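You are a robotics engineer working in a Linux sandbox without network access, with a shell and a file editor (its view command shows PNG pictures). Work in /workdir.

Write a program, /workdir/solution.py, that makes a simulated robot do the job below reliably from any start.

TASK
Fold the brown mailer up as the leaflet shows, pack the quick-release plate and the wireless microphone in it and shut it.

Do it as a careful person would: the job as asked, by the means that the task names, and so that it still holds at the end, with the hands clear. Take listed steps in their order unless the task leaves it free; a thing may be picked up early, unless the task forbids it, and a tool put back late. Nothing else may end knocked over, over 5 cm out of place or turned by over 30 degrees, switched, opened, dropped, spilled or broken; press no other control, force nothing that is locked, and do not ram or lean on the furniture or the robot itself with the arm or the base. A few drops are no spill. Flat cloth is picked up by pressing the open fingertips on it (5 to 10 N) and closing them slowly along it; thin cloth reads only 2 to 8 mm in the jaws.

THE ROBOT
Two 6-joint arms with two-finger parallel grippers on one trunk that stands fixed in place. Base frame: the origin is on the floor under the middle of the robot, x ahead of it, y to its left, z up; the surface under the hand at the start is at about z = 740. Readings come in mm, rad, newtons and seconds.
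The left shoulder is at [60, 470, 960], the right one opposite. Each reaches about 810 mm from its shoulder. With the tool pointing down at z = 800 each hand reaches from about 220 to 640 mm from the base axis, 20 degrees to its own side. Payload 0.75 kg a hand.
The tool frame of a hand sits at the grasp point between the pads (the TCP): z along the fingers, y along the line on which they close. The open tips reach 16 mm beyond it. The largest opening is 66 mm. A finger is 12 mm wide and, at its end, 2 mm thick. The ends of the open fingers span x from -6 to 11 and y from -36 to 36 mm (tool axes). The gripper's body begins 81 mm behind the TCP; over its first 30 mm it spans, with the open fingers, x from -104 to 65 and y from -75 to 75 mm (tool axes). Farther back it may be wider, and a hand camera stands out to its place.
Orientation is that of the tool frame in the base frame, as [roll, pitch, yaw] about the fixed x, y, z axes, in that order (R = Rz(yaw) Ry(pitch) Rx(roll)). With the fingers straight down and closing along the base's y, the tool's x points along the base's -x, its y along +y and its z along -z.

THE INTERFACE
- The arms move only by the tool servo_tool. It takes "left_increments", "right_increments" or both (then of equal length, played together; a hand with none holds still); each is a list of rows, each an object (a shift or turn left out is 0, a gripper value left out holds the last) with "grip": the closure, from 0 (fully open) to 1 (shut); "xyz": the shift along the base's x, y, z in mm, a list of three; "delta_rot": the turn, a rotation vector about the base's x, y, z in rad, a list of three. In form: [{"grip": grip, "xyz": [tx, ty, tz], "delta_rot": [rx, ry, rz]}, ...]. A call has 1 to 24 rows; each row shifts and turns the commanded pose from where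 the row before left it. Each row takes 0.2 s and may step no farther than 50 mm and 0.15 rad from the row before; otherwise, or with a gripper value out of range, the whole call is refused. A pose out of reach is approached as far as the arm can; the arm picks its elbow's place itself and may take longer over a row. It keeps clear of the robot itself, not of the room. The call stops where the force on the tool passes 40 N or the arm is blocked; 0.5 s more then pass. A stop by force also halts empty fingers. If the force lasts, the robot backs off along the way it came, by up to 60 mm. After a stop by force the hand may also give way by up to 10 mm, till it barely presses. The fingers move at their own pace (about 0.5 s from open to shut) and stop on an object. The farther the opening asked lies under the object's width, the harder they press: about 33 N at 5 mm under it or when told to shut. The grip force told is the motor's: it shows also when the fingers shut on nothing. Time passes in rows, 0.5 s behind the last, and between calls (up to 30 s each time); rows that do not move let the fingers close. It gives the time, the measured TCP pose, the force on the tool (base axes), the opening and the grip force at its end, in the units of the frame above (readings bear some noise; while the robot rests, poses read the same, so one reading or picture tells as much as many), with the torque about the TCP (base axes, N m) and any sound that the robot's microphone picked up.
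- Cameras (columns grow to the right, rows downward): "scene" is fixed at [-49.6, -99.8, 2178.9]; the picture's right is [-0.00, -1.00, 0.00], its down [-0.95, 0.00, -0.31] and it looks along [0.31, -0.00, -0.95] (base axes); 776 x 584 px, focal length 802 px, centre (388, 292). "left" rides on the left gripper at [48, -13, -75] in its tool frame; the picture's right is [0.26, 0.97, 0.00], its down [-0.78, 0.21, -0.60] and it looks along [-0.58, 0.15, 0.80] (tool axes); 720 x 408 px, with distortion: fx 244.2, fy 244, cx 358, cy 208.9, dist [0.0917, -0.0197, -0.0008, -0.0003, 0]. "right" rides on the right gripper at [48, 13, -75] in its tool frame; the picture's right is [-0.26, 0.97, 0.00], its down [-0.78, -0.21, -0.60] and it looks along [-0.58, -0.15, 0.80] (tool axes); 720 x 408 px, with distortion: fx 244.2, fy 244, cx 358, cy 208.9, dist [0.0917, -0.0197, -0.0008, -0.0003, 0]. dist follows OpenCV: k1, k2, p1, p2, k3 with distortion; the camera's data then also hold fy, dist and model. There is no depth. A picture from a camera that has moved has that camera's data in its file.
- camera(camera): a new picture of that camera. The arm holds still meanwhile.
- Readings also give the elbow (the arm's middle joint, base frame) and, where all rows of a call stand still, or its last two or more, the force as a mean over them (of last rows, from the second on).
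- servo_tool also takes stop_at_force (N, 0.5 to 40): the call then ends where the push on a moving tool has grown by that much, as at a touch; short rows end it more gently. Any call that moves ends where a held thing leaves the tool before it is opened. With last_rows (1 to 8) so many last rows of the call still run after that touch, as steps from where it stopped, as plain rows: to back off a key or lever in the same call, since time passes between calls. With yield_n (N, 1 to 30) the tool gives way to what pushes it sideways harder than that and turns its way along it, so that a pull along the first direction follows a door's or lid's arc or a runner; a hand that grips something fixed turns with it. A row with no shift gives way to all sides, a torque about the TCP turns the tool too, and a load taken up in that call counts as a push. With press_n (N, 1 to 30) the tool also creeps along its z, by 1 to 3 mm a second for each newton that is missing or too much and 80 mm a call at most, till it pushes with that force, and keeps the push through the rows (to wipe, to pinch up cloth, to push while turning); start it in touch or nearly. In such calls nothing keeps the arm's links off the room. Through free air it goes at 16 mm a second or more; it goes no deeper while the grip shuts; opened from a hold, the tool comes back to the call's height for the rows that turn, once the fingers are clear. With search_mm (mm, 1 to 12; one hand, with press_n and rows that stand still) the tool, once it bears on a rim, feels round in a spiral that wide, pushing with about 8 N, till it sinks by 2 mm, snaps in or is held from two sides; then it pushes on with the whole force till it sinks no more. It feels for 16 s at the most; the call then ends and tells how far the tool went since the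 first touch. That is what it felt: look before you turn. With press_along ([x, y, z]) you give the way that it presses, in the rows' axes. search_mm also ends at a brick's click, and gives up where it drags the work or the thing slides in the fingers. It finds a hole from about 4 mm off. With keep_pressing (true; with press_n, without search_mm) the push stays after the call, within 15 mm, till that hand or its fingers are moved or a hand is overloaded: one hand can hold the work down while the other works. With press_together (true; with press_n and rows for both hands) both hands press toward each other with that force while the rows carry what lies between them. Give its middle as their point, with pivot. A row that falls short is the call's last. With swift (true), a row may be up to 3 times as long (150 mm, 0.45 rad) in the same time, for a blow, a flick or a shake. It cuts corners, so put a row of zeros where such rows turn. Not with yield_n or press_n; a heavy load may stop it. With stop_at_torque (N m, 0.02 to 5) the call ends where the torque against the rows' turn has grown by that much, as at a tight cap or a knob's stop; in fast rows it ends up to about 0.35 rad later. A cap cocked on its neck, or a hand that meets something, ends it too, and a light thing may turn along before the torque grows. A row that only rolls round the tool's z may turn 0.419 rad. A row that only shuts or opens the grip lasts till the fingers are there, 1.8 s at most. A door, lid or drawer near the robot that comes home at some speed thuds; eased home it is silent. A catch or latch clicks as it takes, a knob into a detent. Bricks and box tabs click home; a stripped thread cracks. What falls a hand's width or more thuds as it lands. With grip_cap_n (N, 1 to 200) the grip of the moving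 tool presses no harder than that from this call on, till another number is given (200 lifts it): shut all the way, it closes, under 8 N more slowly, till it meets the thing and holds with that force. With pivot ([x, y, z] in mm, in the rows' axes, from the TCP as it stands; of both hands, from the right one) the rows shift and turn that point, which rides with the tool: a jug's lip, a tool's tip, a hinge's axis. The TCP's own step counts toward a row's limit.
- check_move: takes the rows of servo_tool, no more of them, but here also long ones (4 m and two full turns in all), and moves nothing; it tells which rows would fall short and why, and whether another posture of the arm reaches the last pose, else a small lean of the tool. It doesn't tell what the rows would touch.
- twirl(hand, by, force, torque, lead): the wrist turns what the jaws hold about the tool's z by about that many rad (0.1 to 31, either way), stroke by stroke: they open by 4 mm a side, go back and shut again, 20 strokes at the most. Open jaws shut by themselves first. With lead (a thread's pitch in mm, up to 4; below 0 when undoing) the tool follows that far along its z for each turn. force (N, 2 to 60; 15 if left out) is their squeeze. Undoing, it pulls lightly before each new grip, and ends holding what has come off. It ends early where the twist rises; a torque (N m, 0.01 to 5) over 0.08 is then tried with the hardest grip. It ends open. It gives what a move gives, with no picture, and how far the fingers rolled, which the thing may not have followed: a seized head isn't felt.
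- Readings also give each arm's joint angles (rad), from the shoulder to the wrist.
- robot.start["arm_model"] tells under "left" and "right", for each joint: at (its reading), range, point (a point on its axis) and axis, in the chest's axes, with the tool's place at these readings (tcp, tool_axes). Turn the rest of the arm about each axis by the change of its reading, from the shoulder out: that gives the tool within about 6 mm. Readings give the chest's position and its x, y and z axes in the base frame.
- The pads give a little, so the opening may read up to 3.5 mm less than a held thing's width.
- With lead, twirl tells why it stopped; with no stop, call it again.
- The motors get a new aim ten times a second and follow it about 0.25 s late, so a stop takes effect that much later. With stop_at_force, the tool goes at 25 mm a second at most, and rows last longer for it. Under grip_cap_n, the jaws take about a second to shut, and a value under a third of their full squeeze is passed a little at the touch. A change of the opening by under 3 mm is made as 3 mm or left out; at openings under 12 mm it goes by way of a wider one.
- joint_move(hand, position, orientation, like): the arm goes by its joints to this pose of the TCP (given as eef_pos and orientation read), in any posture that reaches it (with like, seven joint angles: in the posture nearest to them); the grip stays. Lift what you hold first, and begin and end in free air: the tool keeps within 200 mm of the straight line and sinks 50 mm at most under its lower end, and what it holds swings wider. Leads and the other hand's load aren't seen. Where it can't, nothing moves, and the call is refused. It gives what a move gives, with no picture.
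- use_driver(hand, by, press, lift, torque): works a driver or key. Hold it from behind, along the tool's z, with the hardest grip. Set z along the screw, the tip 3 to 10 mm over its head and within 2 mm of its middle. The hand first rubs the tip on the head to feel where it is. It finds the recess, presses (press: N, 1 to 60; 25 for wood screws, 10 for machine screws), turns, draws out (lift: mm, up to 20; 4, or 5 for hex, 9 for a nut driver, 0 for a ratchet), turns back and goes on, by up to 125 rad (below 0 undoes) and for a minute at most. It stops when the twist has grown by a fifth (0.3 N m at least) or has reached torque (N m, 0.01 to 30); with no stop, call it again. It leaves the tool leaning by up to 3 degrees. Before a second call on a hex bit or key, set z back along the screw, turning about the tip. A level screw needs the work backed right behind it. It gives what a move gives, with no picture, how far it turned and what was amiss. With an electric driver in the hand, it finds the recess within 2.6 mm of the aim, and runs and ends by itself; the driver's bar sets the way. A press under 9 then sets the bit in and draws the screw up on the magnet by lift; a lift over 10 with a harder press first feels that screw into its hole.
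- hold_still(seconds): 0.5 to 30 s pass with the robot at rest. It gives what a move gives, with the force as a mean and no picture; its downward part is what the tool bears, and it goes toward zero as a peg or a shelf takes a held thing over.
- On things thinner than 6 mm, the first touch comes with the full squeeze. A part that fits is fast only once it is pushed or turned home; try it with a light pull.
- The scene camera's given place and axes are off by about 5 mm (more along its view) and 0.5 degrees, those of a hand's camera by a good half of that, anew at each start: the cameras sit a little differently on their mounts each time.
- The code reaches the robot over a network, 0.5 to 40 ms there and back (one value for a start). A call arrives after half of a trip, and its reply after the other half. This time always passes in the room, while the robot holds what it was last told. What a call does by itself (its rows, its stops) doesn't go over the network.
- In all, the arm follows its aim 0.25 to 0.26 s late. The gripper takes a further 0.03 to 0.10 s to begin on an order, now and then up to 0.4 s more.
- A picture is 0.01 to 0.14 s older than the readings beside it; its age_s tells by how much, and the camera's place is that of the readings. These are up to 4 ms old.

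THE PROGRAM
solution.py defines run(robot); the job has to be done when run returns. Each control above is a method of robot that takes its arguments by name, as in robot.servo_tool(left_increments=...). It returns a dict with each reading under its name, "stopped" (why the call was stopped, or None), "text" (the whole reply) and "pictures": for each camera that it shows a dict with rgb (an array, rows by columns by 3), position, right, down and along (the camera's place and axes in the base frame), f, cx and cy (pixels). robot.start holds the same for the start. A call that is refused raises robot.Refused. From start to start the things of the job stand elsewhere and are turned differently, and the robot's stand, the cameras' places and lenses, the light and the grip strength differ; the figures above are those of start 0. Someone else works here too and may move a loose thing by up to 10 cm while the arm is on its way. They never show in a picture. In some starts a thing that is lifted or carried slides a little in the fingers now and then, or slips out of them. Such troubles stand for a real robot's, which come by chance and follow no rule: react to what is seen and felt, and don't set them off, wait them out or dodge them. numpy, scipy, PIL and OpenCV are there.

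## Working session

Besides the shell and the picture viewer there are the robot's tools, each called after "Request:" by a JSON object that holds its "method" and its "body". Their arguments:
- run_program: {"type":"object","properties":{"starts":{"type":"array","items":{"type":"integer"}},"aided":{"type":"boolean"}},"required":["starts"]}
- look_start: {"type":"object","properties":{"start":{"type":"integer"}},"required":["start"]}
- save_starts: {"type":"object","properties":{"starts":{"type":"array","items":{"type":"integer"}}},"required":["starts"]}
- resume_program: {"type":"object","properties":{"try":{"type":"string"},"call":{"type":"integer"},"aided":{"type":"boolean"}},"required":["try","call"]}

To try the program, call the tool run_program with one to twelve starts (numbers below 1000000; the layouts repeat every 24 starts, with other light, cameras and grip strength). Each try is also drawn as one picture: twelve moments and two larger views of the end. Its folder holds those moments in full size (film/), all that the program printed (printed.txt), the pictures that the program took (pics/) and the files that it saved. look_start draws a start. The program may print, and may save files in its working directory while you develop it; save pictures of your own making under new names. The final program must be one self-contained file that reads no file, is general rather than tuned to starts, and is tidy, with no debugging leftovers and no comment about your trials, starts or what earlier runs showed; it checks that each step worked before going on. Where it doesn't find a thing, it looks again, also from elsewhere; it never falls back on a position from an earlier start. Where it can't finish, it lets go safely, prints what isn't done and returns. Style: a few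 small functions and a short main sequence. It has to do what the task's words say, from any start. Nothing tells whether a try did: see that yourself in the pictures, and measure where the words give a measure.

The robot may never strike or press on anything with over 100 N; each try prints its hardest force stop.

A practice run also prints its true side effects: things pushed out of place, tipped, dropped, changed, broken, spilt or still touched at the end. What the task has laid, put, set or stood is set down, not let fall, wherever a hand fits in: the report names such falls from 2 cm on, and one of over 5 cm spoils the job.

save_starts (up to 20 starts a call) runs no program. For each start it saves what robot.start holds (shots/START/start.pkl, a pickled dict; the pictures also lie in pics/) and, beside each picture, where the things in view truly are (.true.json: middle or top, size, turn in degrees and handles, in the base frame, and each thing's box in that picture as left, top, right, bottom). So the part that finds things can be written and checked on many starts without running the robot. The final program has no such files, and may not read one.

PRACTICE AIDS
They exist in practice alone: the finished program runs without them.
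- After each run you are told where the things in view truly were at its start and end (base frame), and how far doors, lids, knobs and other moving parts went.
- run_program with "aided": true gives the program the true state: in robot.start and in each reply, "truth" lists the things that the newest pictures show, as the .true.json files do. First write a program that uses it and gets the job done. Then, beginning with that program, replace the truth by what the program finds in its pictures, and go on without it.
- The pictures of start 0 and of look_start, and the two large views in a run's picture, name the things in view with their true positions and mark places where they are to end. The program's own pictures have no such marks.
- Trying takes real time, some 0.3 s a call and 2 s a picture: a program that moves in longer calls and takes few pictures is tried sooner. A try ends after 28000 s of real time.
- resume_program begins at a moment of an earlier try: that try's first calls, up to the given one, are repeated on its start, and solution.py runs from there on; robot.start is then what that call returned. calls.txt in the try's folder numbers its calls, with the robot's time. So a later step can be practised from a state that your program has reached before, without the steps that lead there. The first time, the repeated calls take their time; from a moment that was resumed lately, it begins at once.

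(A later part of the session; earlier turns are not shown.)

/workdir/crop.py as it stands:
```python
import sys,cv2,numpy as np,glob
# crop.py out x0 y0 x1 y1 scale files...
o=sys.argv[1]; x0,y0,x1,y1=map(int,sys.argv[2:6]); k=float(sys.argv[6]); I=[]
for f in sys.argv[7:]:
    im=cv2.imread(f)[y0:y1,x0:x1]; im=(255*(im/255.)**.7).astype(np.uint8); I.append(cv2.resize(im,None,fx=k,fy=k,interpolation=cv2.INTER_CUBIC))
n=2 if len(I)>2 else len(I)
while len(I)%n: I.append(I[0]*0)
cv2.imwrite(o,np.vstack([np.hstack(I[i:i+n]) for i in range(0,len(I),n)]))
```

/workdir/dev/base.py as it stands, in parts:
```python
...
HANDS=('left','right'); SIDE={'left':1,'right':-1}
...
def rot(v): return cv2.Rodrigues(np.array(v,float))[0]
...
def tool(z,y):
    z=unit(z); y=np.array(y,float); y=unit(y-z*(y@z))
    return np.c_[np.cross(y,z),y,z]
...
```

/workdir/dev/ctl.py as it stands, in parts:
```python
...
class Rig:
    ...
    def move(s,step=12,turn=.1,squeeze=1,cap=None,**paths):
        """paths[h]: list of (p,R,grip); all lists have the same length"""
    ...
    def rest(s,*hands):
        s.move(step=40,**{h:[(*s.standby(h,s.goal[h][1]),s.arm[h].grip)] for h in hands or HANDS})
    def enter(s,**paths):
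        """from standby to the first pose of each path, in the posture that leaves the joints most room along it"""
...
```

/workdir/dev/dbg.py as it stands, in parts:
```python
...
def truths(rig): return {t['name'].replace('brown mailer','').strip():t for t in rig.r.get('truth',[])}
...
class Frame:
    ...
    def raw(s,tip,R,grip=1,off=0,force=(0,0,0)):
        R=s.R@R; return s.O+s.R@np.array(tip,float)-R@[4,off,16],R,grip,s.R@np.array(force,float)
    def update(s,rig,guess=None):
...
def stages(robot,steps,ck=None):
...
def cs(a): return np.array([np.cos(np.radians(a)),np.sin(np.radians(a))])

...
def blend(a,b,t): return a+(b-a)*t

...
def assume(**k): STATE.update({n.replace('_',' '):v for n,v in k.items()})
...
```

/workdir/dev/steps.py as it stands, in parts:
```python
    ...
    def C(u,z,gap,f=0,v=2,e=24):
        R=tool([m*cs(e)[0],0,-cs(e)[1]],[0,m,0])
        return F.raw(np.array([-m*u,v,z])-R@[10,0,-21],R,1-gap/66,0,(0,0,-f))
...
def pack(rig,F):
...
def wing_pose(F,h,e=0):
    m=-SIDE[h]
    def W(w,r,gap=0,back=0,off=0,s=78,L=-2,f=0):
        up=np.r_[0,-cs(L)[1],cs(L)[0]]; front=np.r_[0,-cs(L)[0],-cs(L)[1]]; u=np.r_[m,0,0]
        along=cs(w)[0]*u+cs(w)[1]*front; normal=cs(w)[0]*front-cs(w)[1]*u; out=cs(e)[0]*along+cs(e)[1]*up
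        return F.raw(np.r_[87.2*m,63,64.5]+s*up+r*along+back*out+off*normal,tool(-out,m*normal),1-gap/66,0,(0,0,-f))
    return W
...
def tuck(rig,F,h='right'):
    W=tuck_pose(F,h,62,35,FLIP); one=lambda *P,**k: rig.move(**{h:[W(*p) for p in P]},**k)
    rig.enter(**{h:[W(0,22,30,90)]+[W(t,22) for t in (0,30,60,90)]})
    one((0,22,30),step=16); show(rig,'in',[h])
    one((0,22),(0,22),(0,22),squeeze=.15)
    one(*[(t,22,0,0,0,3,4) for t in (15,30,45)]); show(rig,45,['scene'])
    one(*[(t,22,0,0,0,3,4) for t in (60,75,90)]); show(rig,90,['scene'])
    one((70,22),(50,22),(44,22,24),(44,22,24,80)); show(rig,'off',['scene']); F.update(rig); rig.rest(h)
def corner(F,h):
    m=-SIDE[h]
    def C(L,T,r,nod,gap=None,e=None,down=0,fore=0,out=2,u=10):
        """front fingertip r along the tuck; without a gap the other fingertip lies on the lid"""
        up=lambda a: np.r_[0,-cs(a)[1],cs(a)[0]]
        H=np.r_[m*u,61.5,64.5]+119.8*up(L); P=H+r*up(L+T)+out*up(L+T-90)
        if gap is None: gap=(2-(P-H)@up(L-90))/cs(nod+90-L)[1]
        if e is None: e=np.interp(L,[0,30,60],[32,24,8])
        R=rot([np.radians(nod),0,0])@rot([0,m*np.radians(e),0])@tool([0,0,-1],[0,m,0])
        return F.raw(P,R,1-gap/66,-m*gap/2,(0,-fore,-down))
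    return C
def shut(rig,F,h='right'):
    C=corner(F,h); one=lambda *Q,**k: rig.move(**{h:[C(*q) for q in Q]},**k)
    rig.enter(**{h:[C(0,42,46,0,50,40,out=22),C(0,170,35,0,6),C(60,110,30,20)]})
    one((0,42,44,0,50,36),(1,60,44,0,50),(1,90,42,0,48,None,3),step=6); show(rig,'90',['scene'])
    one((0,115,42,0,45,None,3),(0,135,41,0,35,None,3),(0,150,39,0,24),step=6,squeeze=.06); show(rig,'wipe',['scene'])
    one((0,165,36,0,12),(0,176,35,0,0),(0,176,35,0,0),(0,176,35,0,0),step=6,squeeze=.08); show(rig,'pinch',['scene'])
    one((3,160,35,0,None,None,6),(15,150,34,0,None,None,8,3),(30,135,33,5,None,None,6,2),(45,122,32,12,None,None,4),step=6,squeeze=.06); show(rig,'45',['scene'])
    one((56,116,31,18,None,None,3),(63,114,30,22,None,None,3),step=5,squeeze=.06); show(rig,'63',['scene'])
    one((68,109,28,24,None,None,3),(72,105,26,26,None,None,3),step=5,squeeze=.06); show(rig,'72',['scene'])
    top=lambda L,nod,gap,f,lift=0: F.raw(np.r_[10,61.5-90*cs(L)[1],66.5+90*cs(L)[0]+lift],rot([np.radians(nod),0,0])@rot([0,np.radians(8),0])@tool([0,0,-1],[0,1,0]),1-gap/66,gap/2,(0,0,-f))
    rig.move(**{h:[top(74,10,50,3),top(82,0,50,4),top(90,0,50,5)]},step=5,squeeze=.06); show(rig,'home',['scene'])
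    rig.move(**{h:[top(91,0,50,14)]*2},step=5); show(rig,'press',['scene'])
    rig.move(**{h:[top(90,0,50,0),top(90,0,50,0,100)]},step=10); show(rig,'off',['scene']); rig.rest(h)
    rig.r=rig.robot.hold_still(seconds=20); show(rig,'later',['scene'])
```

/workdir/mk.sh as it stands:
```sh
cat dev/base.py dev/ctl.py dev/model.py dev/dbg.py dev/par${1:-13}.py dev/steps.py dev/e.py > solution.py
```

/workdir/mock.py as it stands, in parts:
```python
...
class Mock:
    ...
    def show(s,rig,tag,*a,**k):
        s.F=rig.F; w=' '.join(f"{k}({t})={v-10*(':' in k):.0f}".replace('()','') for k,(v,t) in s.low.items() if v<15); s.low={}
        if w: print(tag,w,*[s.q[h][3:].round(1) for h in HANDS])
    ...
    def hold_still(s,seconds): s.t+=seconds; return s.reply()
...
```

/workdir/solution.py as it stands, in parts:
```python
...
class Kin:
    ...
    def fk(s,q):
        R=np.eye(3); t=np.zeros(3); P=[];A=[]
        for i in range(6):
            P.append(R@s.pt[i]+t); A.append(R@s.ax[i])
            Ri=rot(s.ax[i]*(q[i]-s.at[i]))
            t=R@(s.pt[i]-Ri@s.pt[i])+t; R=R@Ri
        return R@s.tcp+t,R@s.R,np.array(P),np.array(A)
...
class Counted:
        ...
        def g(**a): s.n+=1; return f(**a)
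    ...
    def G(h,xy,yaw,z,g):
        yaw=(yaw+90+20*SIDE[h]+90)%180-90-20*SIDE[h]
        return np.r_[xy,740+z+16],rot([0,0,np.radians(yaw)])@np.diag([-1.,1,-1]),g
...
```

```bash
cd /workdir && cat > /tmp/a.py <<'E'
import sys,runpy,numpy as np
sys.path.insert(0,'/workdir'); import mock
from mock import *
m=Mock(13); G=runpy.run_path('solution.py'); g=G['run'].__globals__; g['show']=m.show; m.G=g
g['assume'](front=90,back=90,lid=0,tuck=42,right_wing=93,left_wing=93,right_outer=90,left_outer=90)
jm=m.joint_move
def j(**k):
    h=k['hand']; q0=m.q[h].copy(); r=jm(**k); q1=m.q[h]; print(h,q0.round(2),q1.round(2))
    for t in np.linspace(0,1,9): print('  ',m.K[h].fk(q0+(q1-q0)*t)[0].round())
    return r
m.joint_move=j
G['run'](m)
E
python3 /tmp/a.py | head -40; cat dev/shape.py
```

```text
## aside call 229 t 3.4000000000000004
right [ 0.43  0.02  2.15 -1.44 -1.33  1.02] [0.43 0.02 2.15 0.84 1.   1.35]
   [ 313. -141. 1086.]
   [ 391. -144. 1092.]
   [ 456. -173. 1081.]
   [ 497. -215. 1051.]
   [ 505. -254. 1006.]
   [ 481. -276.  959.]
   [ 433. -274.  924.]
   [ 374. -250.  914.]
   [ 316. -215.  937.]
wipe r:tuck(rail)=-5 [-1.3 -1.1  0.9] [0.5 1.2 1.9]
pinch r:tuck(rail)=-6 [-1.3 -1.1  0.9] [0.5 1.2 1.9]
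45 r:tuck(rail)=-12 [-1.3 -1.1  0.9] [0.1 0.9 2.2]
63 r:tuck(rail)=-10 [-1.3 -1.1  0.9] [-0.3  0.7  2.5]
off r:tuck(rail)=2 [-1.3 -1.1  0.9] [0.1 1.3 2.3]
## shut call 242 t 49.900000000000006
import numpy as np
def boxes(h,g):
    o=33*(1-g); s=-13 if h=='left' else 13; B=[]
    for k in(-1,1):
        for a,b,x0,x1,y in((0,10,-3,11,5),(10,25,-8,14,11),(25,45,-13,18,19),(45,90,-22,23,26)): B.append((x0,x1,min(k*o,k*(o+y)),max(k*o,k*(o+y)),a,b))
    B+=[(-22,22,-75,75,90,122),(22,66,s-15,s+15,91,115),(-40,30,-35,35,120,165),(-65,-40,-20,20,130,150),(-110,-62,-25,25,112,165),(-35,35,-35,35,165,230)]
    B=np.array(B,float); return np.c_[B[:,0],B[:,2],16-B[:,5]],np.c_[B[:,1],B[:,3],16-B[:,4]]
def cloud(h,g):
    lo,hi=boxes(h,g); t=np.stack(np.meshgrid(*[np.linspace(0,1,5)]*3),-1).reshape(-1,3)
    return (lo[:,None]+t*(hi-lo)[:,None]).reshape(-1,3)
def dist(h,g,p,R,P,body=False):
    lo,hi=boxes(h,g)
    if body: lo,hi=lo[8:],hi[8:]
    pass; Q=((P-p)@R)[:,None]; d=np.maximum(lo-Q,Q-hi)
    return (np.linalg.norm(np.maximum(d,0),axis=2)+np.minimum(d.max(2),0)).min()
NAMES='a0 a1 a2 a3 b0 b1 b2 b3 rail cam body neck dummy wrist'.split()
def who(h,g,p,R,P,body=False):
    lo,hi=boxes(h,g); Q=((P-p)@R)[:,None]; d=np.maximum(lo-Q,Q-hi); D=np.linalg.norm(np.maximum(d,0),axis=2)+np.minimum(d.max(2),0)
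    if body: D[:,:8]=999
    i,j=np.unravel_index(D.argmin(),D.shape); return D[i,j],i,NAMES[j]
```

```bash
cd /workdir && tail -8 runs/058_start13/calls.txt; ls runs/059_start13/ runs/058_start13; python3 -c "
import json
for f in ['runs/059_start13/pics/276_scene.json']:
    print(open(f).read()[:600])
"; ls runs/058_start13/pics | tail -4; python3 crop.py v/a.png 200 80 600 380 2 runs/059_start13/pics/276_scene.png runs/059_start13/pics/286_scene.png
```

```text
220 410.2 s servo_tool
221 410.3 s camera
222 412.5 s servo_tool
223 412.5 s camera
224 414.9 s servo_tool
225 415.0 s camera
226 419.5 s servo_tool
227 419.5 s camera
runs/058_start13:
calls.txt
film
film.png
pics
printed.txt
solution.py
tuck.pkl
tuck2.pkl
wings.pkl
wings2.pkl

runs/059_start13/:
aside.pkl
calls.txt
film
film.png
pics
printed.txt
shut.pkl
solution.py
{"position": [244.5, -115.8, 1825.2], "right": [0.1645, -0.9864, 0.0], "down": [-0.9806, -0.1635, -0.1083], "along": [0.1068, 0.0178, -0.9941], "f": 673.1, "cx": 388.0, "cy": 292.0, "age_s": 0.083}
268_scene.json
268_scene.png
270_scene.json
270_scene.png
```

View /workdir/v/a.png

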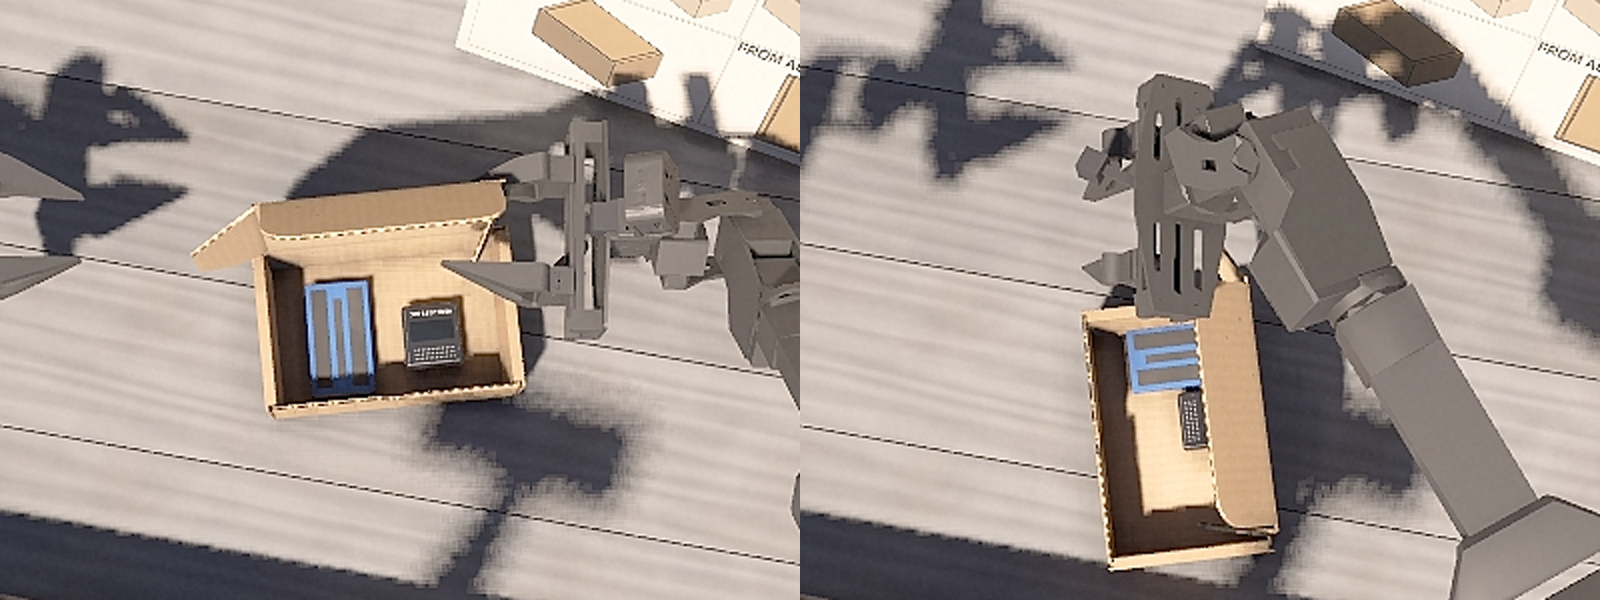

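```bash
cd /workdir
python3 - <<'E'
s=open('dev/steps.py').read()
s=s.replace("""    rig.enter(**{h:[C(0,42,46,0,50,40,out=22),C(0,170,35,0,6),C(60,110,30,20)]})
    one((0,42,44,0,50,36),""","""    p,R,g,_=C(0,42,46,0,50,40,out=22)
    rig.enter(**{h:[(p+[0,130*SIDE[h],45],R,g),C(0,170,35,0,6),C(60,110,30,20)]}); rig.move(**{h:[(p+[0,0,45],R,g),(p,R,g)]},step=25)
    one((0,42,44,0,50,36),""")
open('dev/steps.py','w').write(s)
E
cat > dev/e.py <<'E'
FLIP=-1
def see(rig,F): show(rig,'see',['scene']); F.update(rig)
def aside(rig,F):
    rig.move(**{h:[wing_pose(F,h)(0,110,46,0,7)] for h in HANDS},step=25); rig.rest(); see(rig,F)
def run(robot): stages(robot,[see,tuck,see,wings,wings2,aside,shut],'057_start13/pack.pkl')
E
sh mk.sh; python3 mock.py | grep -v "update\|tip"
```

```text
## see call 179 t 0
## tuck call 187 t 16.5
## see call 187 t 16.5
## wings call 195 t 33.9
## wings2 call 200 t 47.8
## aside call 202 t 50.8
wipe r:tuck(rail)=-16 [-1.4 -1.2  1. ] [0.5 1.1 2.1]
pinch r:tuck(rail)=-16 [-1.4 -1.2  1. ] [0.5 1.1 2.1]
45 r:tuck(rail)=-16 [-1.4 -1.2  1. ] [0.  0.9 2.4]
72 J6r=11 [-1.4 -1.2  1. ] [-0.5  0.8  2.9]
## shut call 216 t 99.19999999999999
time 99 calls 38
```

Request:
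{"method": "resume_program", "body": {"try": "057_start13", "call": 179, "aided": true}}

```text
start 13: the program ran to its end; ended at 456 s after 64 calls; force stops 0; side effects: none; picture: runs/060_start13/film.png
truly, at the start (base frame, mm): brown mailer middle [287.0, -17.0, 741.0], turned -85.0 degrees; quick-release plate middle [507.0, 217.0, 748.0], turned 1.0 degrees; brown mailer inside top [291.0, -17.0, 743.0], turned -85.0 degrees; wireless microphone middle [451.0, -298.0, 749.0], turned 132.0 degrees; brown mailer left back ear middle [367.0, 113.0, 741.0], turned to 0.0 degrees (shut 90.0, open 0.0); brown mailer left lid wing middle [461.0, 110.0, 741.0], turned to 0.0 degrees (shut 90.0, open 0.0); brown mailer left wall top middle [272.0, 147.0, 741.0], turned to 0.0 degrees (shut 90.0, open 0.0); brown mailer left inner wall middle [269.0, 181.0, 741.0], turned to 0.0 degrees (shut 90.0, open 0.0); brown mailer left outer wall middle [275.0, 112.0, 741.0], turned to 0.0 degrees (shut 90.0, open 0.0); brown mailer back wall middle [380.0, -9.0, 741.0], turned to -0.0 degrees (shut 90.0, open 0.0); brown mailer lid middle [470.0, 0.0, 741.0], turned to -0.0 degrees (shut 90.0, open 0.0); brown mailer left front ear middle [184.0, 97.0, 741.0], turned to -0.0 degrees (shut 90.0, open 0.0); brown mailer tuck flap middle [558.0, 7.0, 741.0], turned to -0.0 degrees (shut 90.0, open 0.0); brown mailer right inner wall middle [305.0, -215.0, 741.0], turned to 0.0 degrees (shut 90.0, open 0.0); brown mailer right wall top middle [302.0, -181.0, 741.0], turned to 0.0 degrees (shut 90.0, open 0.0); brown mailer right outer wall middle [298.0, -147.0, 741.0], turned to 0.0 degrees (shut 90.0, open 0.0)
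truly, at the end (base frame, mm): brown mailer middle [408.0, -8.0, 741.0], turned -95.0 degrees; brown mailer right wall top middle [400.0, -102.0, 805.0], turned to 79.8 degrees (shut 90.0, open 0.0); brown mailer right lid wing middle [403.0, -93.0, 834.0], turned to 92.7 degrees (shut 90.0, open 0.0); brown mailer right outer wall middle [399.0, -106.0, 773.0], turned to 89.6 degrees (shut 90.0, open 0.0); brown mailer right inner wall middle [400.0, -99.0, 775.0], turned to 99.5 degrees (shut 90.0, open 0.0); brown mailer tuck flap middle [369.0, -4.0, 872.0], turned to 95.4 degrees (shut 90.0, open 0.0); brown mailer left lid wing middle [418.0, 77.0, 834.0], turned to 93.4 degrees (shut 90.0, open 0.0); brown mailer lid middle [428.0, -9.0, 849.0], turned to 41.4 degrees (shut 90.0, open 0.0); brown mailer left wall top middle [416.0, 87.0, 805.0], turned to 79.7 degrees (shut 90.0, open 0.0); brown mailer left inner wall middle [416.0, 83.0, 775.0], turned to 99.6 degrees (shut 90.0, open 0.0); brown mailer left outer wall middle [417.0, 90.0, 773.0], turned to 89.7 degrees (shut 90.0, open 0.0); brown mailer front wall middle [347.0, -2.0, 773.0], turned to 89.6 degrees (shut 90.0, open 0.0); brown mailer back wall middle [469.0, -13.0, 773.0], turned to 91.0 degrees (shut 90.0, open 0.0); leaflet middle [742.0, -335.0, 873.0], turned -100.0 degrees
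truly, parts that move: brown mailer left back ear turns from 90 (shut) to 0 (open) degrees: 0 at the start, 0 to 0 on the way, 0 at the end; brown mailer left lid wing turns from 90 (shut) to 0 (open) degrees: 0 at the start, 0 to 172 on the way, 93.4 at the end; brown mailer left wall top turns from 90 (shut) to 0 (open) degrees: 0 at the start, 0 to 79.7 on the way, 79.7 at the end; brown mailer left inner wall turns from 90 (shut) to 0 (open) degrees: 0 at the start, 0 to 99.6 on the way, 99.6 at the end; brown mailer left outer wall turns from 90 (shut) to 0 (open) degrees: 0 at the start, 0 to 89.7 on the way, 89.7 at the end; brown mailer back wall turns from 90 (shut) to 0 (open) degrees: -0 at the start, -0 to 91.2 on the way, 91 at the end; brown mailer lid turns from 90 (shut) to 0 (open) degrees: -0 at the start, -2.5 to 77 on the way, 41.4 at the end; brown mailer left front ear turns from 90 (shut) to 0 (open) degrees: -0 at the start, -0 to -0 on the way, -0 at the end
742.0] -90.0 0 | F90 B90 li100 rt80 L-2 lw86 rw87 T42 | l[-1,-1,-4]F[-4,8,3]w2 r[-1,1,-2]F[-3,-8,5]w2
off [427.0, -9.0, 741.0] -90.0 0 | F90 B90 lo90 lt80 li100 ro90 rt80 ri100 L-1 lw43 rw43 T42 | l[1,1,-1]F[6,-7,-9] r[0,-1,-1]F[7,6,-8]
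## wings call 206 t 383.4
side [427.0, -9.0, 741.0] -90.0 0 | F90 B90 lo90 lt80 li100 ro90 rt80 ri100 L-1 lw43 rw43 T42 | l[-1,1,-2]F[-12,5,6] r[-1,0,-4]F[-11,-4,6]
90 [427.0, -9.0, 741.0] -90.0 0 | F90 B90 lo90 lt80 li100 ro90 rt80 ri100 lw86 rw85 T42 | l[3,1,1]F[-7,6,5] r[2,-3,-1]F[-7,-7,0]
wipe [433.0, -9.0, 741.0] -89.0 0 | F90 B90 lo90 lt80 li100 ro90 rt80 ri100 L-2 lw142 rw140 T42 | l[1,0,-4]F[-12,8,6]w27 r[2,-3,-2]F[-11,-7,5]w27
pinch [429.0, -8.0, 742.0] -89.0 0 | F90 B89 lo90 lt80 li100 ro90 rt80 ri100 L-2 lw172 rw172 T42 | l[0,0,-4]F[-14,8,5]w6 r[1,-1,-3]F[-12,-6,7]w7
free [433.0, -8.0, 741.0] -89.0 0 | F90 B89 lo90 lt80 li100 ro90 rt80 ri100 L-1 lw94 rw93 T42 | l[0,0,-2]F[10,-6,-9] r[-1,-1,-1]F[10,4,-9]
## wings2 call 216 t 398.4
see [433.0, -8.0, 741.0] -89.0 0 | F90 B89 lo90 lt80 li100 ro90 rt80 ri100 L-1 lw94 rw93 T42 | l[0,0,-4]F[10,-4,-2] r[0,-1,-2]F[10,3,-2]
## aside call 219 t 401.7
90 [433.0, -8.0, 741.0] -89.0 0 | F90 lo90 lt80 li100 ro90 rt80 L7 lw94 rw93 T72 | l[-2,0,-4]F[5,-2,-2] r[-2,-1,5]F[15,11,5]
wipe [433.0, -7.0, 742.0] -89.0 0 | F90 B90 lo90 lt80 li100 ro90 rt80 ri100 L-2 lw94 rw93 T148 | l[-2,0,-4]F[5,-2,-2] r[2,1,2]F[-16,-12,1]
pinch [434.0, -7.0, 742.0] -89.0 0 | F90 B90 lo90 lt80 li100 ro90 rt80 ri100 L2 lw94 rw93 T172 | l[-2,0,-4]F[4,-1,-2] r[1,1,3]F[-18,-13,2]w6
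45 [412.0, -8.0, 741.0] -93.0 0 | F90 lo90 lt80 li100 rt80 L26 lw94 rw93 T139 | l[-2,0,-3]F[4,-2,-2] r[2,-2,4]F[12,12,3]
63 [412.0, -9.0, 741.0] -93.0 0 | F90 B91 lo90 lt80 li100 ro90 rt80 L50 lw93 rw93 T139 | l[-2,0,-3]F[3,-1,-1] r[0,-1,-1]F[2,3,8]
72 [409.0, -10.0, 741.0] -94.0 0 | F90 B91 lo90 lt80 li100 ro90 rt80 ri100 L57 lw93 rw93 T139 | l[-2,0,-3]F[3,-1,-3] r[1,-2,4]F[10,13,0]
home [408.0, -9.0, 742.0] -94.0 1 | F90 B90 lo90 lt80 li100 ro90 rt80 L71 lw93 rw93 T120 | l[-2,0,-3]F[3,-1,-2] r[4,1,18]F[-4,-6,24]w54
press [408.0, -8.0, 745.0] -94.0 3 | F90 B90 lo90 lt80 li100 ro90 rt80 L77 lw93 rw93 T121 | l[-2,0,-3]F[4,-1,-2] r[5,1,16]F[0,0,26]w56
off [408.0, -8.0, 741.0] -95.0 0 | F90 B91 lo90 lt80 li100 rt80 L41 lw93 rw93 T95 | l[-3,0,-3]F[2,0,-1] r[2,0,5]F[5,6,-2]
later [408.0, -8.0, 741.0] -95.0 0 | F90 B91 lo90 lt80 li100 ro90 rt80 ri100 L41 lw93 rw93 T95 | l[-3,0,-1]F[1,-1,-1] r[-4,-1,-2]F[3,2,-3]
## shut call 243 t 455.6
```

```bash
cd /workdir && head -12 runs/060_start13/printed.txt; ls runs/060_start13/pics | grep png | tail -11; python3 crop.py v/a.png 250 110 520 340 2 $(ls runs/060_start13/pics/*scene.png | tail -8)
```

```text
see [418.0, -8.0, 741.0] -90.0 0 | F90 B89 lo90 lt80 li100 ro90 rt80 ri100 L-1 | l[-2,0,-3]F[5,-3,-2] r[1,0,-2]F[8,5,-1]
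## see call 180 t 341.5
in [418.0, -8.0, 741.0] -90.0 0 | F90 B89 lo90 lt80 li100 ro90 rt80 ri100 L-1 | l[-2,0,-2]F[4,-2,-2] r[0,0,-2]F[-12,-8,1]
45 [419.0, -8.0, 742.0] -90.0 0 | F90 B89 lo90 lt80 li100 ro90 rt80 ri100 L6 T40 | l[-2,0,-2]F[3,-1,-2] r[-5,2,-1]F[8,8,1]w2
90 [425.0, -10.0, 741.0] -90.0 0 | F90 B90 lo90 lt80 li100 ro90 rt80 ri100 L6 T86 | l[-2,0,-2]F[3,-1,-1] r[-1,0,-1]F[-6,-7,9]w2
off [426.0, -9.0, 741.0] -90.0 0 | F90 B90 lo90 lt80 li100 ro90 rt80 ri100 L1 T42 | l[-2,0,-2]F[3,0,-2] r[-2,1,-3]F[10,7,-4]
## tuck call 192 t 360.7
see [426.0, -9.0, 741.0] -90.0 0 | F90 B90 lo90 lt80 li100 ro90 rt80 ri100 L1 T42 | l[-2,0,-2]F[2,-1,-1] r[-1,1,-5]F[9,6,-1]
## see call 193 t 360.7
in [426.0, -9.0, 741.0] -90.0 0 | F90 B90 lo90 lt80 li100 ro90 rt80 ri100 L1 T42 | l[-1,1,-2]F[-11,5,6] r[-1,0,-2]F[-11,-4,5]
45 [425.0, -9.0, 741.0] -90.0 0 | F90 B90 lo90 lt80 li100 ro90 rt80 ri100 L-2 lw43 rw44 T42 | l[-3,-1,-3]F[7,-6,-10]w2 r[-2,1,-2]F[6,6,-10]w2
88 [428.0, -8.0, 742.0] -90.0 0 | F90 B90 li100 rt80 L-2 lw86 rw87 T42 | l[-1,-1,-4]F[-4,8,3]w2 r[-1,1,-2]F[-3,-8,5]w2
263_scene.png
268_scene.png
270_scene.png
272_scene.png
274_scene.png
276_scene.png
278_scene.png
280_scene.png
282_scene.png
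284_scene.png
287_scene.png
```

View /workdir/v/a.png

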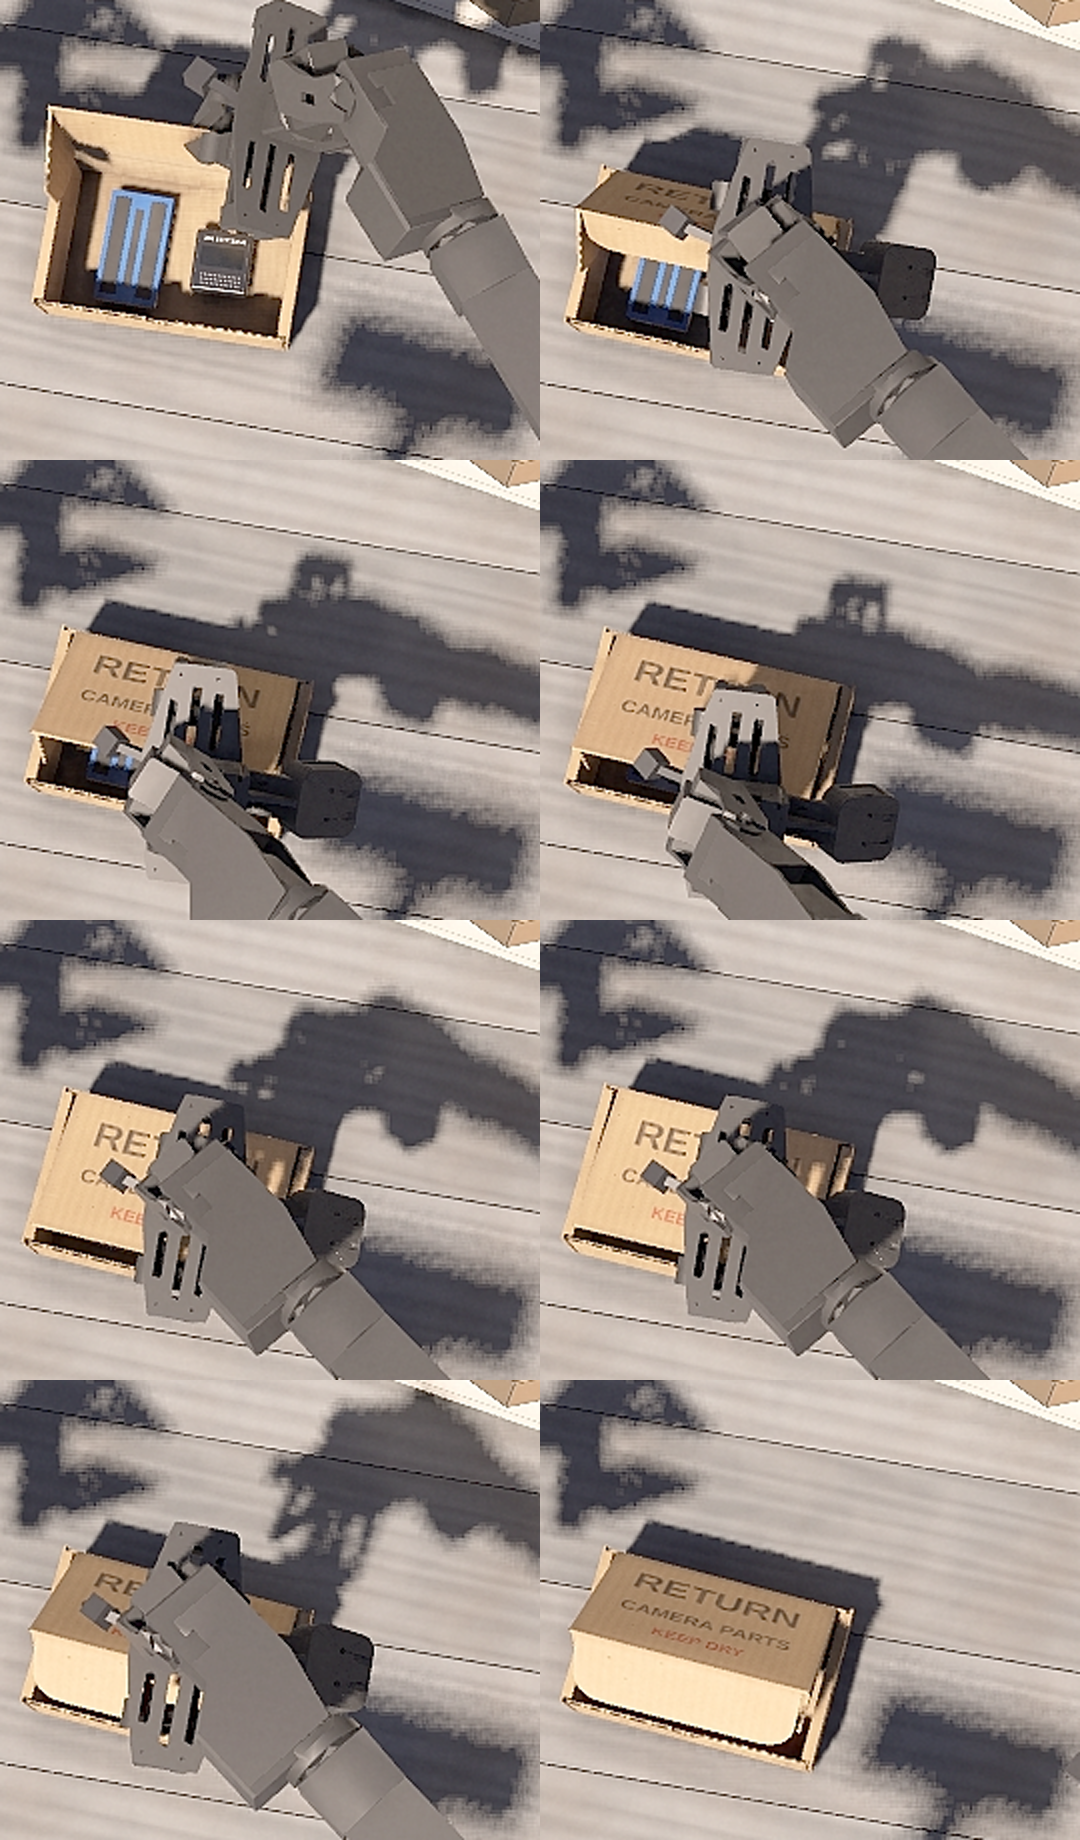

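```bash
cd /workdir
cat >> dev/steps.py <<'E'
def close(rig,F,h='right'):
    C=corner(F,h); one=lambda *Q,**k: rig.move(**{h:[C(*q) for q in Q]},**k)
    p,R,g,_=C(41,95,30,10,56,out=10)
    rig.enter(**{h:[(p+[0,100*SIDE[h],70],R,g),C(50,110,30,15),C(60,110,30,20)]}); rig.move(**{h:[(p+[0,0,70],R,g),(p,R,g)]},step=25); show(rig,'in',['scene'])
    one((43,105,30,10,None,None,1),(50,114,30,14,None,None,2),(56,116,31,18,None,None,3),step=5,squeeze=.06); show(rig,'56',['scene'])
    one((63,114,30,22,None,None,3),step=5,squeeze=.06); show(rig,'63',['scene'])
    one((68,109,28,24,None,None,3),(72,105,26,26,None,None,3),step=5,squeeze=.06); show(rig,'72',['scene'])
    top=lambda L,nod,gap,f,lift=0: F.raw(np.r_[10,61.5-95*cs(L)[1],66.5+95*cs(L)[0]+lift],rot([np.radians(nod),0,0])@rot([0,np.radians(8),0])@tool([0,0,-1],[0,1,0]),1-gap/66,gap/2,(0,0,-f))
    rig.move(**{h:[top(74,10,60,3),top(82,0,60,4),top(90,0,60,5)]},step=5,squeeze=.06); show(rig,'home',['scene'])
    rig.move(**{h:[top(91,0,60,14)]*2},step=5); show(rig,'press',['scene'])
    rig.move(**{h:[top(90,0,60,0),top(90,0,60,0,100)]},step=10); show(rig,'off',['scene']); rig.rest(h)
    rig.r=rig.robot.hold_still(seconds=20); show(rig,'later',['scene'])
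E
sed -i "s/^def run.*/def run(robot): stages(robot,[see,close],'060_start13\/shut.pkl')/" dev/e.py; sh mk.sh; python3 mock.py | grep -v "update\|tip"
```

```text
## see call 243 t 0
72 J6r=13 [-1.4 -1.2  1. ] [-0.5  0.8  2.9]
## close call 254 t 39.300000000000004
time 39 calls 12
```

Request:
{"method": "resume_program", "body": {"try": "060_start13", "call": 243, "aided": true}}

```text
start 13: the program ran to its end; ended at 496 s after 20 calls; force stops 0; side effects: none; picture: runs/061_start13/film.png
truly, at the start (base frame, mm): brown mailer middle [287.0, -17.0, 741.0], turned -85.0 degrees; quick-release plate middle [507.0, 217.0, 748.0], turned 1.0 degrees; brown mailer inside top [291.0, -17.0, 743.0], turned -85.0 degrees; wireless microphone middle [451.0, -298.0, 749.0], turned 132.0 degrees; brown mailer left back ear middle [367.0, 113.0, 741.0], turned to 0.0 degrees (shut 90.0, open 0.0); brown mailer left lid wing middle [461.0, 110.0, 741.0], turned to 0.0 degrees (shut 90.0, open 0.0); brown mailer left wall top middle [272.0, 147.0, 741.0], turned to 0.0 degrees (shut 90.0, open 0.0); brown mailer left inner wall middle [269.0, 181.0, 741.0], turned to 0.0 degrees (shut 90.0, open 0.0); brown mailer left outer wall middle [275.0, 112.0, 741.0], turned to 0.0 degrees (shut 90.0, open 0.0); brown mailer back wall middle [380.0, -9.0, 741.0], turned to -0.0 degrees (shut 90.0, open 0.0); brown mailer lid middle [470.0, 0.0, 741.0], turned to -0.0 degrees (shut 90.0, open 0.0); brown mailer left front ear middle [184.0, 97.0, 741.0], turned to -0.0 degrees (shut 90.0, open 0.0); brown mailer tuck flap middle [558.0, 7.0, 741.0], turned to -0.0 degrees (shut 90.0, open 0.0); brown mailer right inner wall middle [305.0, -215.0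, 741.0], turned to 0.0 degrees (shut 90.0, open 0.0); brown mailer right wall top middle [302.0, -181.0, 741.0], turned to 0.0 degrees (shut 90.0, open 0.0); brown mailer right outer wall middle [298.0, -147.0, 741.0], turned to 0.0 degrees (shut 90.0, open 0.0)
truly, at the end (base frame, mm): brown mailer middle [420.0, -11.0, 741.0], turned -93.0 degrees; brown mailer right wall top middle [415.0, -106.0, 805.0], turned to 79.8 degrees (shut 90.0, open 0.0); brown mailer right lid wing middle [413.0, -97.0, 823.0], turned to 92.7 degrees (shut 90.0, open 0.0); brown mailer right outer wall middle [415.0, -110.0, 773.0], turned to 89.7 degrees (shut 90.0, open 0.0); brown mailer right inner wall middle [416.0, -103.0, 775.0], turned to 99.5 degrees (shut 90.0, open 0.0); brown mailer tuck flap middle [361.0, -9.0, 861.0], turned to 71.4 degrees (shut 90.0, open 0.0); brown mailer left wall top middle [424.0, 84.0, 805.0], turned to 79.6 degrees (shut 90.0, open 0.0); brown mailer lid middle [432.0, -12.0, 841.0], turned to 51.7 degrees (shut 90.0, open 0.0); brown mailer left outer wall middle [424.0, 87.0, 773.0], turned to 89.7 degrees (shut 90.0, open 0.0); brown mailer front wall middle [359.0, -8.0, 773.0], turned to 90.9 degrees (shut 90.0, open 0.0); brown mailer back wall middle [481.0, -14.0, 773.0], turned to 91.2 degrees (shut 90.0, open 0.0); leaflet middle [742.0, -335.0, 873.0], turned -100.0 degrees
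truly, parts that move: brown mailer left back ear turns from 90 (shut) to 0 (open) degrees: 0 at the start, 0 to 0 on the way, 0 at the end; brown mailer left lid wing turns from 90 (shut) to 0 (open) degrees: 0 at the start, -0.3 to 172 on the way, 93.4 at the end; brown mailer left wall top turns from 90 (shut) to 0 (open) degrees: 0 at the start, 0 to 79.6 on the way, 79.6 at the end; brown mailer left inner wall turns from 90 (shut) to 0 (open) degrees: 0 at the start, 0 to 99.6 on the way, 99.6 at the end; brown mailer left outer wall turns from 90 (shut) to 0 (open) degrees: 0 at the start, 0 to 89.7 on the way, 89.7 at the end; brown mailer back wall turns from 90 (shut) to 0 (open) degrees: -0 at the start, -0 to 91.2 on the way, 91.2 at the end; brown mailer lid turns from 90 (shut) to 0 (open) degrees: -0 at the start, -2.4 to 90.6 on the way, 51.7 at the end; brown mailer left front ear turns from 90 (shut) to 0 (open) degrees: -0 at the start, -0 to -0 on the way, -0 at the end
see [412.0, -10.0, 741.0] -95.0 0 | F89 B91 lo90 lt80 ro90 rt80 ri100 L49 rw93 T92 | l[-2,0,-4]F[0,0,0] r[-5,4,12]F[2,2,-2]
## see call 244 t 454.7
in [412.0, -10.0, 741.0] -95.0 0 | F89 B91 lo90 lt80 ro90 rt80 L49 T92 | l[-2,0,-4]F[-1,0,0] r[-1,-1,-5]F[3,3,5]
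56 [421.0, -11.0, 741.0] -92.0 0 | F89 B91 lo90 lt80 li100 ro90 rt80 ri100 L65 rw93 T95 | l[-2,0,-4]F[0,0,1] r[-4,-1,-6]F[0,1,3]
63 [422.0, -11.0, 741.0] -92.0 0 | F90 B91 lo90 lt80 li100 ro90 rt80 ri100 L68 T94 | l[-2,0,-4]F[-1,1,0] r[-2,-2,-6]F[0,0,6]
72 [422.0, -11.0, 741.0] -92.0 0 | F90 B91 lo90 lt80 li100 ro90 rt80 ri100 L75 rw93 T88 | l[-2,0,-4]F[0,0,1] r[0,-4,-5]F[4,3,5]
home [420.0, -12.0, 741.0] -92.0 0 | F91 B91 lo90 lt80 li100 ro90 rt80 ri100 L86 rw93 T55 | l[-2,0,-4]F[0,1,0] r[2,-2,3]F[3,2,16]
press [420.0, -12.0, 741.0] -92.0 0 | F91 B91 lo90 lt80 li100 ro90 rt80 ri100 L87 rw93 T42 | l[-2,0,-4]F[-2,0,1] r[2,-3,3]F[-2,-4,21]
off [420.0, -11.0, 741.0] -93.0 0 | F91 B91 lo90 lt80 ro90 rt80 L52 T71 | l[-2,0,-4]F[0,0,1] r[2,0,2]F[-2,-2,-7]
later [420.0, -11.0, 741.0] -93.0 0 | F91 B91 lo90 lt80 ro90 rt80 ri100 L52 rw93 T71 | l[-2,0,-4]F[0,1,0] r[-2,-2,0]F[5,2,-2]
## close call 263 t 496.3
```

View /workdir/runs/061_start13/film.png

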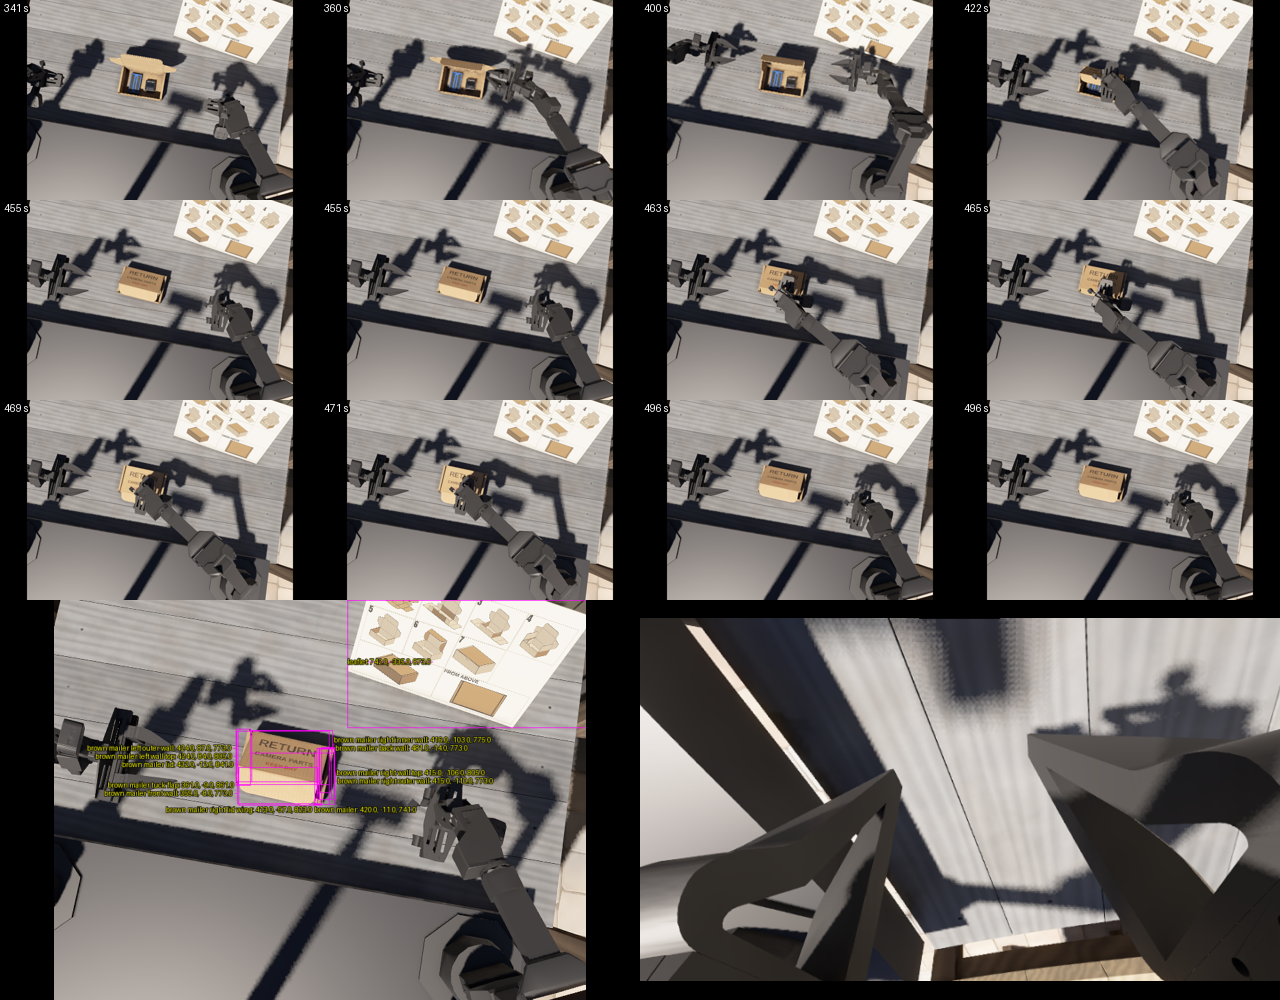

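```bash
cd /workdir && sed -n 216,244p runs/061_start13/calls.txt | tr '\n' ';'; echo; sed -n 216,244p runs/060_start13/calls.txt | tr '\n' ';'
```

```text
216 398.7 s camera;217 399.9 s servo_tool;218 401.9 s servo_tool;219 401.9 s camera;220 405.5 s joint_move;221 407.1 s servo_tool;222 409.2 s servo_tool;223 412.0 s servo_tool;224 412.1 s camera;225 415.0 s servo_tool;226 415.0 s camera;227 416.9 s servo_tool;228 416.9 s camera;229 421.9 s servo_tool;230 421.9 s camera;231 423.9 s servo_tool;232 423.9 s camera;233 425.3 s servo_tool;234 425.3 s camera;235 427.5 s servo_tool;236 427.6 s camera;237 428.7 s servo_tool;238 428.8 s camera;239 431.8 s servo_tool;240 431.8 s camera;241 434.1 s servo_tool;242 454.6 s hold_still;243 454.7 s camera;244 454.8 s camera;
216 398.4 s camera;217 399.6 s servo_tool;218 401.7 s servo_tool;219 401.7 s camera;220 405.1 s joint_move;221 407.2 s servo_tool;222 409.4 s servo_tool;223 412.2 s servo_tool;224 412.2 s camera;225 415.2 s servo_tool;226 415.3 s camera;227 417.4 s servo_tool;228 417.5 s camera;229 421.9 s servo_tool;230 422.0 s camera;231 423.9 s servo_tool;232 424.0 s camera;233 425.9 s servo_tool;234 425.9 s camera;235 428.6 s servo_tool;236 428.6 s camera;237 429.8 s servo_tool;238 429.8 s camera;239 432.9 s servo_tool;240 432.9 s camera;241 435.1 s servo_tool;242 455.6 s hold_still;243 455.7 s camera;
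```

```bash
cd /workdir
python3 - <<'E'
s=open('dev/steps.py').read()
s=s[:s.index('def corner(F,h)')]
s=s.replace("for t in (0,30,60,90)]})\n    one((0,22,30)","for t in (0,30,60,90,110)]})\n    one((0,22,30)").replace("for t in (60,75,90)]); show(rig,90,['scene'])\n    one((70,22),(50,22),(44,22,24),(44,22,24,80))","for t in (60,75,90,102,112)]); show(rig,112,['scene'])\n    one((90,22),(70,22),(58,22),(54,22,24),(54,22,24,80))")
s+='''def up(a): return np.r_[0,-cs(a)[1],cs(a)[0]]
def side_pose(F,h):
    m=-SIDE[h]; u=np.r_[m,0,0]
    def W(L,r,d,gap,psi,down=0,fore=0,s=85):
        out=cs(psi)[0]*u-cs(psi)[1]*up(L+90); normal=cs(psi)[0]*up(L+90)+cs(psi)[1]*u
        return F.raw(np.r_[87.2*m,62,64.5]+s*up(L)+d*up(L+90)+r*u,tool(-out,m*normal),1-gap/66,m*gap/2,fore*up(L+90)-down*up(L))
    return W
def carry(rig,F):
    W={h:side_pose(F,h) for h in HANDS}; both=lambda *P,**k: rig.move(**{h:[W[h](*p) for p in P] for h in HANDS},**k)
    both((0,95,50,38,0),(0,75,14,38,5),(0,36,16,38,8),step=20)
    both((0,24,22,38,8),(0,12,28,36,10),(0,0,30,35,10),(0,-8,29,33,12,3),step=6,squeeze=.06); show(rig,'in',['scene'])
    both((10,-8,29,33,14,7,3),(25,-8,29,33,17,6,4),step=6); show(rig,25,['scene'])
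    both((40,-8,29,33,20,3,4),(50,-8,29,33,20,1,4),(60,-7,28,33,22,0,4),step=6); show(rig,60,['scene'])
    both((60,5,27,33,24,0,4),step=4); show(rig,'ease',['scene'])
    both((60,30,22,33,24),(50,70,10,33,24),step=12); show(rig,'off',['scene']); rig.rest()
    for i in range(2): rig.r=rig.robot.hold_still(seconds=4); show(rig,'later',['scene'])
    F.update(rig)
def lid_pose(F,h):
    m=-SIDE[h]; R=rot([0,m*np.radians(40),0])@tool([0,0,-1],[0,m,0])
    return lambda L,f=0,lift=0,s=88: F.raw(np.r_[20*m,62,64.5]+s*up(L)+(3+lift)*up(L-90),R,1,0,f*up(L+90))
def tuck_push(F,h):
    m=-SIDE[h]; R=rot([np.radians(36),0,0])@tool([0,0,-1],[0,m,0])
    return lambda L,T,f=0,lift=0,r=36: F.raw(np.r_[12*m,62,64.5]+119.8*up(L)+r*up(L+T)+(3+lift)*up(L+T-90),R,1,0,f*up(L+T+90))
def shut(rig,F):
    A=lid_pose(F,'left'); B=tuck_push(F,'right'); T=truths(rig); L=T['lid']['now'] if 'lid' in T else 52; t=T['tuck flap']['now'] if 'tuck flap' in T else 56
    if L<46: return
    rig.enter(left=[A(L,0,70),A(L),A(90)],right=[B(L,t,0,70),B(L,t),B(60,112)])
    rig.move(left=[A(L,0,15),A(L+1,2)],right=[B(L,t,0,30),B(L,t,0,12)],step=16); show(rig,'on',['scene']); L=min(L+1,57)
    rig.move(left=[A(L,3)]*4,right=[B(L,t),B(L,blend(t,112,.33),3),B(L,blend(t,112,.67),6),B(L,113,10)],step=5); show(rig,'fold',['scene'])
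    rig.move(left=[A(62,8),A(68,10)],right=[B(62,113,10),B(68,109,10,0,34)],step=4); show(rig,'68',['scene'])
    rig.move(left=[A(69,10)]*2,right=[B(68,100,0,0,32),B(68,100,0,50,0)],step=8); show(rig,'free',['scene'])
    rig.move(left=[A(80,12),A(90,14),A(91,18)],step=5); show(rig,'home',['scene'])
    rig.move(left=[A(90),A(90,0,80)],step=10); show(rig,'off',['scene']); rig.rest()
    for i in range(3): rig.r=rig.robot.hold_still(seconds=15); show(rig,'later',['scene'])
'''
open('dev/steps.py','w').write(s)
E
cat > dev/e.py <<'E'
FLIP=-1
def see(rig,F): show(rig,'see',['scene']); F.update(rig)
def run(robot):
    assume(front=90,back=90,lid=0,right_wing=0,left_wing=0,right_outer=90,left_outer=90)
    stages(robot,[see,tuck,wings,carry,shut],'057_start13/pack.pkl')
E
sh mk.sh; python3 mock.py | grep -v "update\|tip"
```

```text
## see call 179 t 0
## tuck call 187 t 18.1
## wings call 195 t 35.5
## carry call 204 t 58.800000000000004
on l:lid(rail)=-1 l:tuck(rail)=-12 [-2.4 -0.7 -1.4] [ 2.4 -1.   0. ]
fold hands(r.cam/rail)=14 l:lid(rail)=-1 l:tuck(rail)=-0 [-2.4 -0.7 -1.4] [ 2.4 -0.9  0. ]
68 hands(r.cam/rail)=14 l:lid(rail)=1 l:tuck(rail)=1 [-2.3 -0.6 -1.5] [ 2.3 -0.8  0.1]
free hands(r.cam/rail)=14 [-2.3 -0.6 -1.5] [ 2.4 -0.9  0.1]
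## shut call 217 t 126.60000000000001
time 127 calls 39
```

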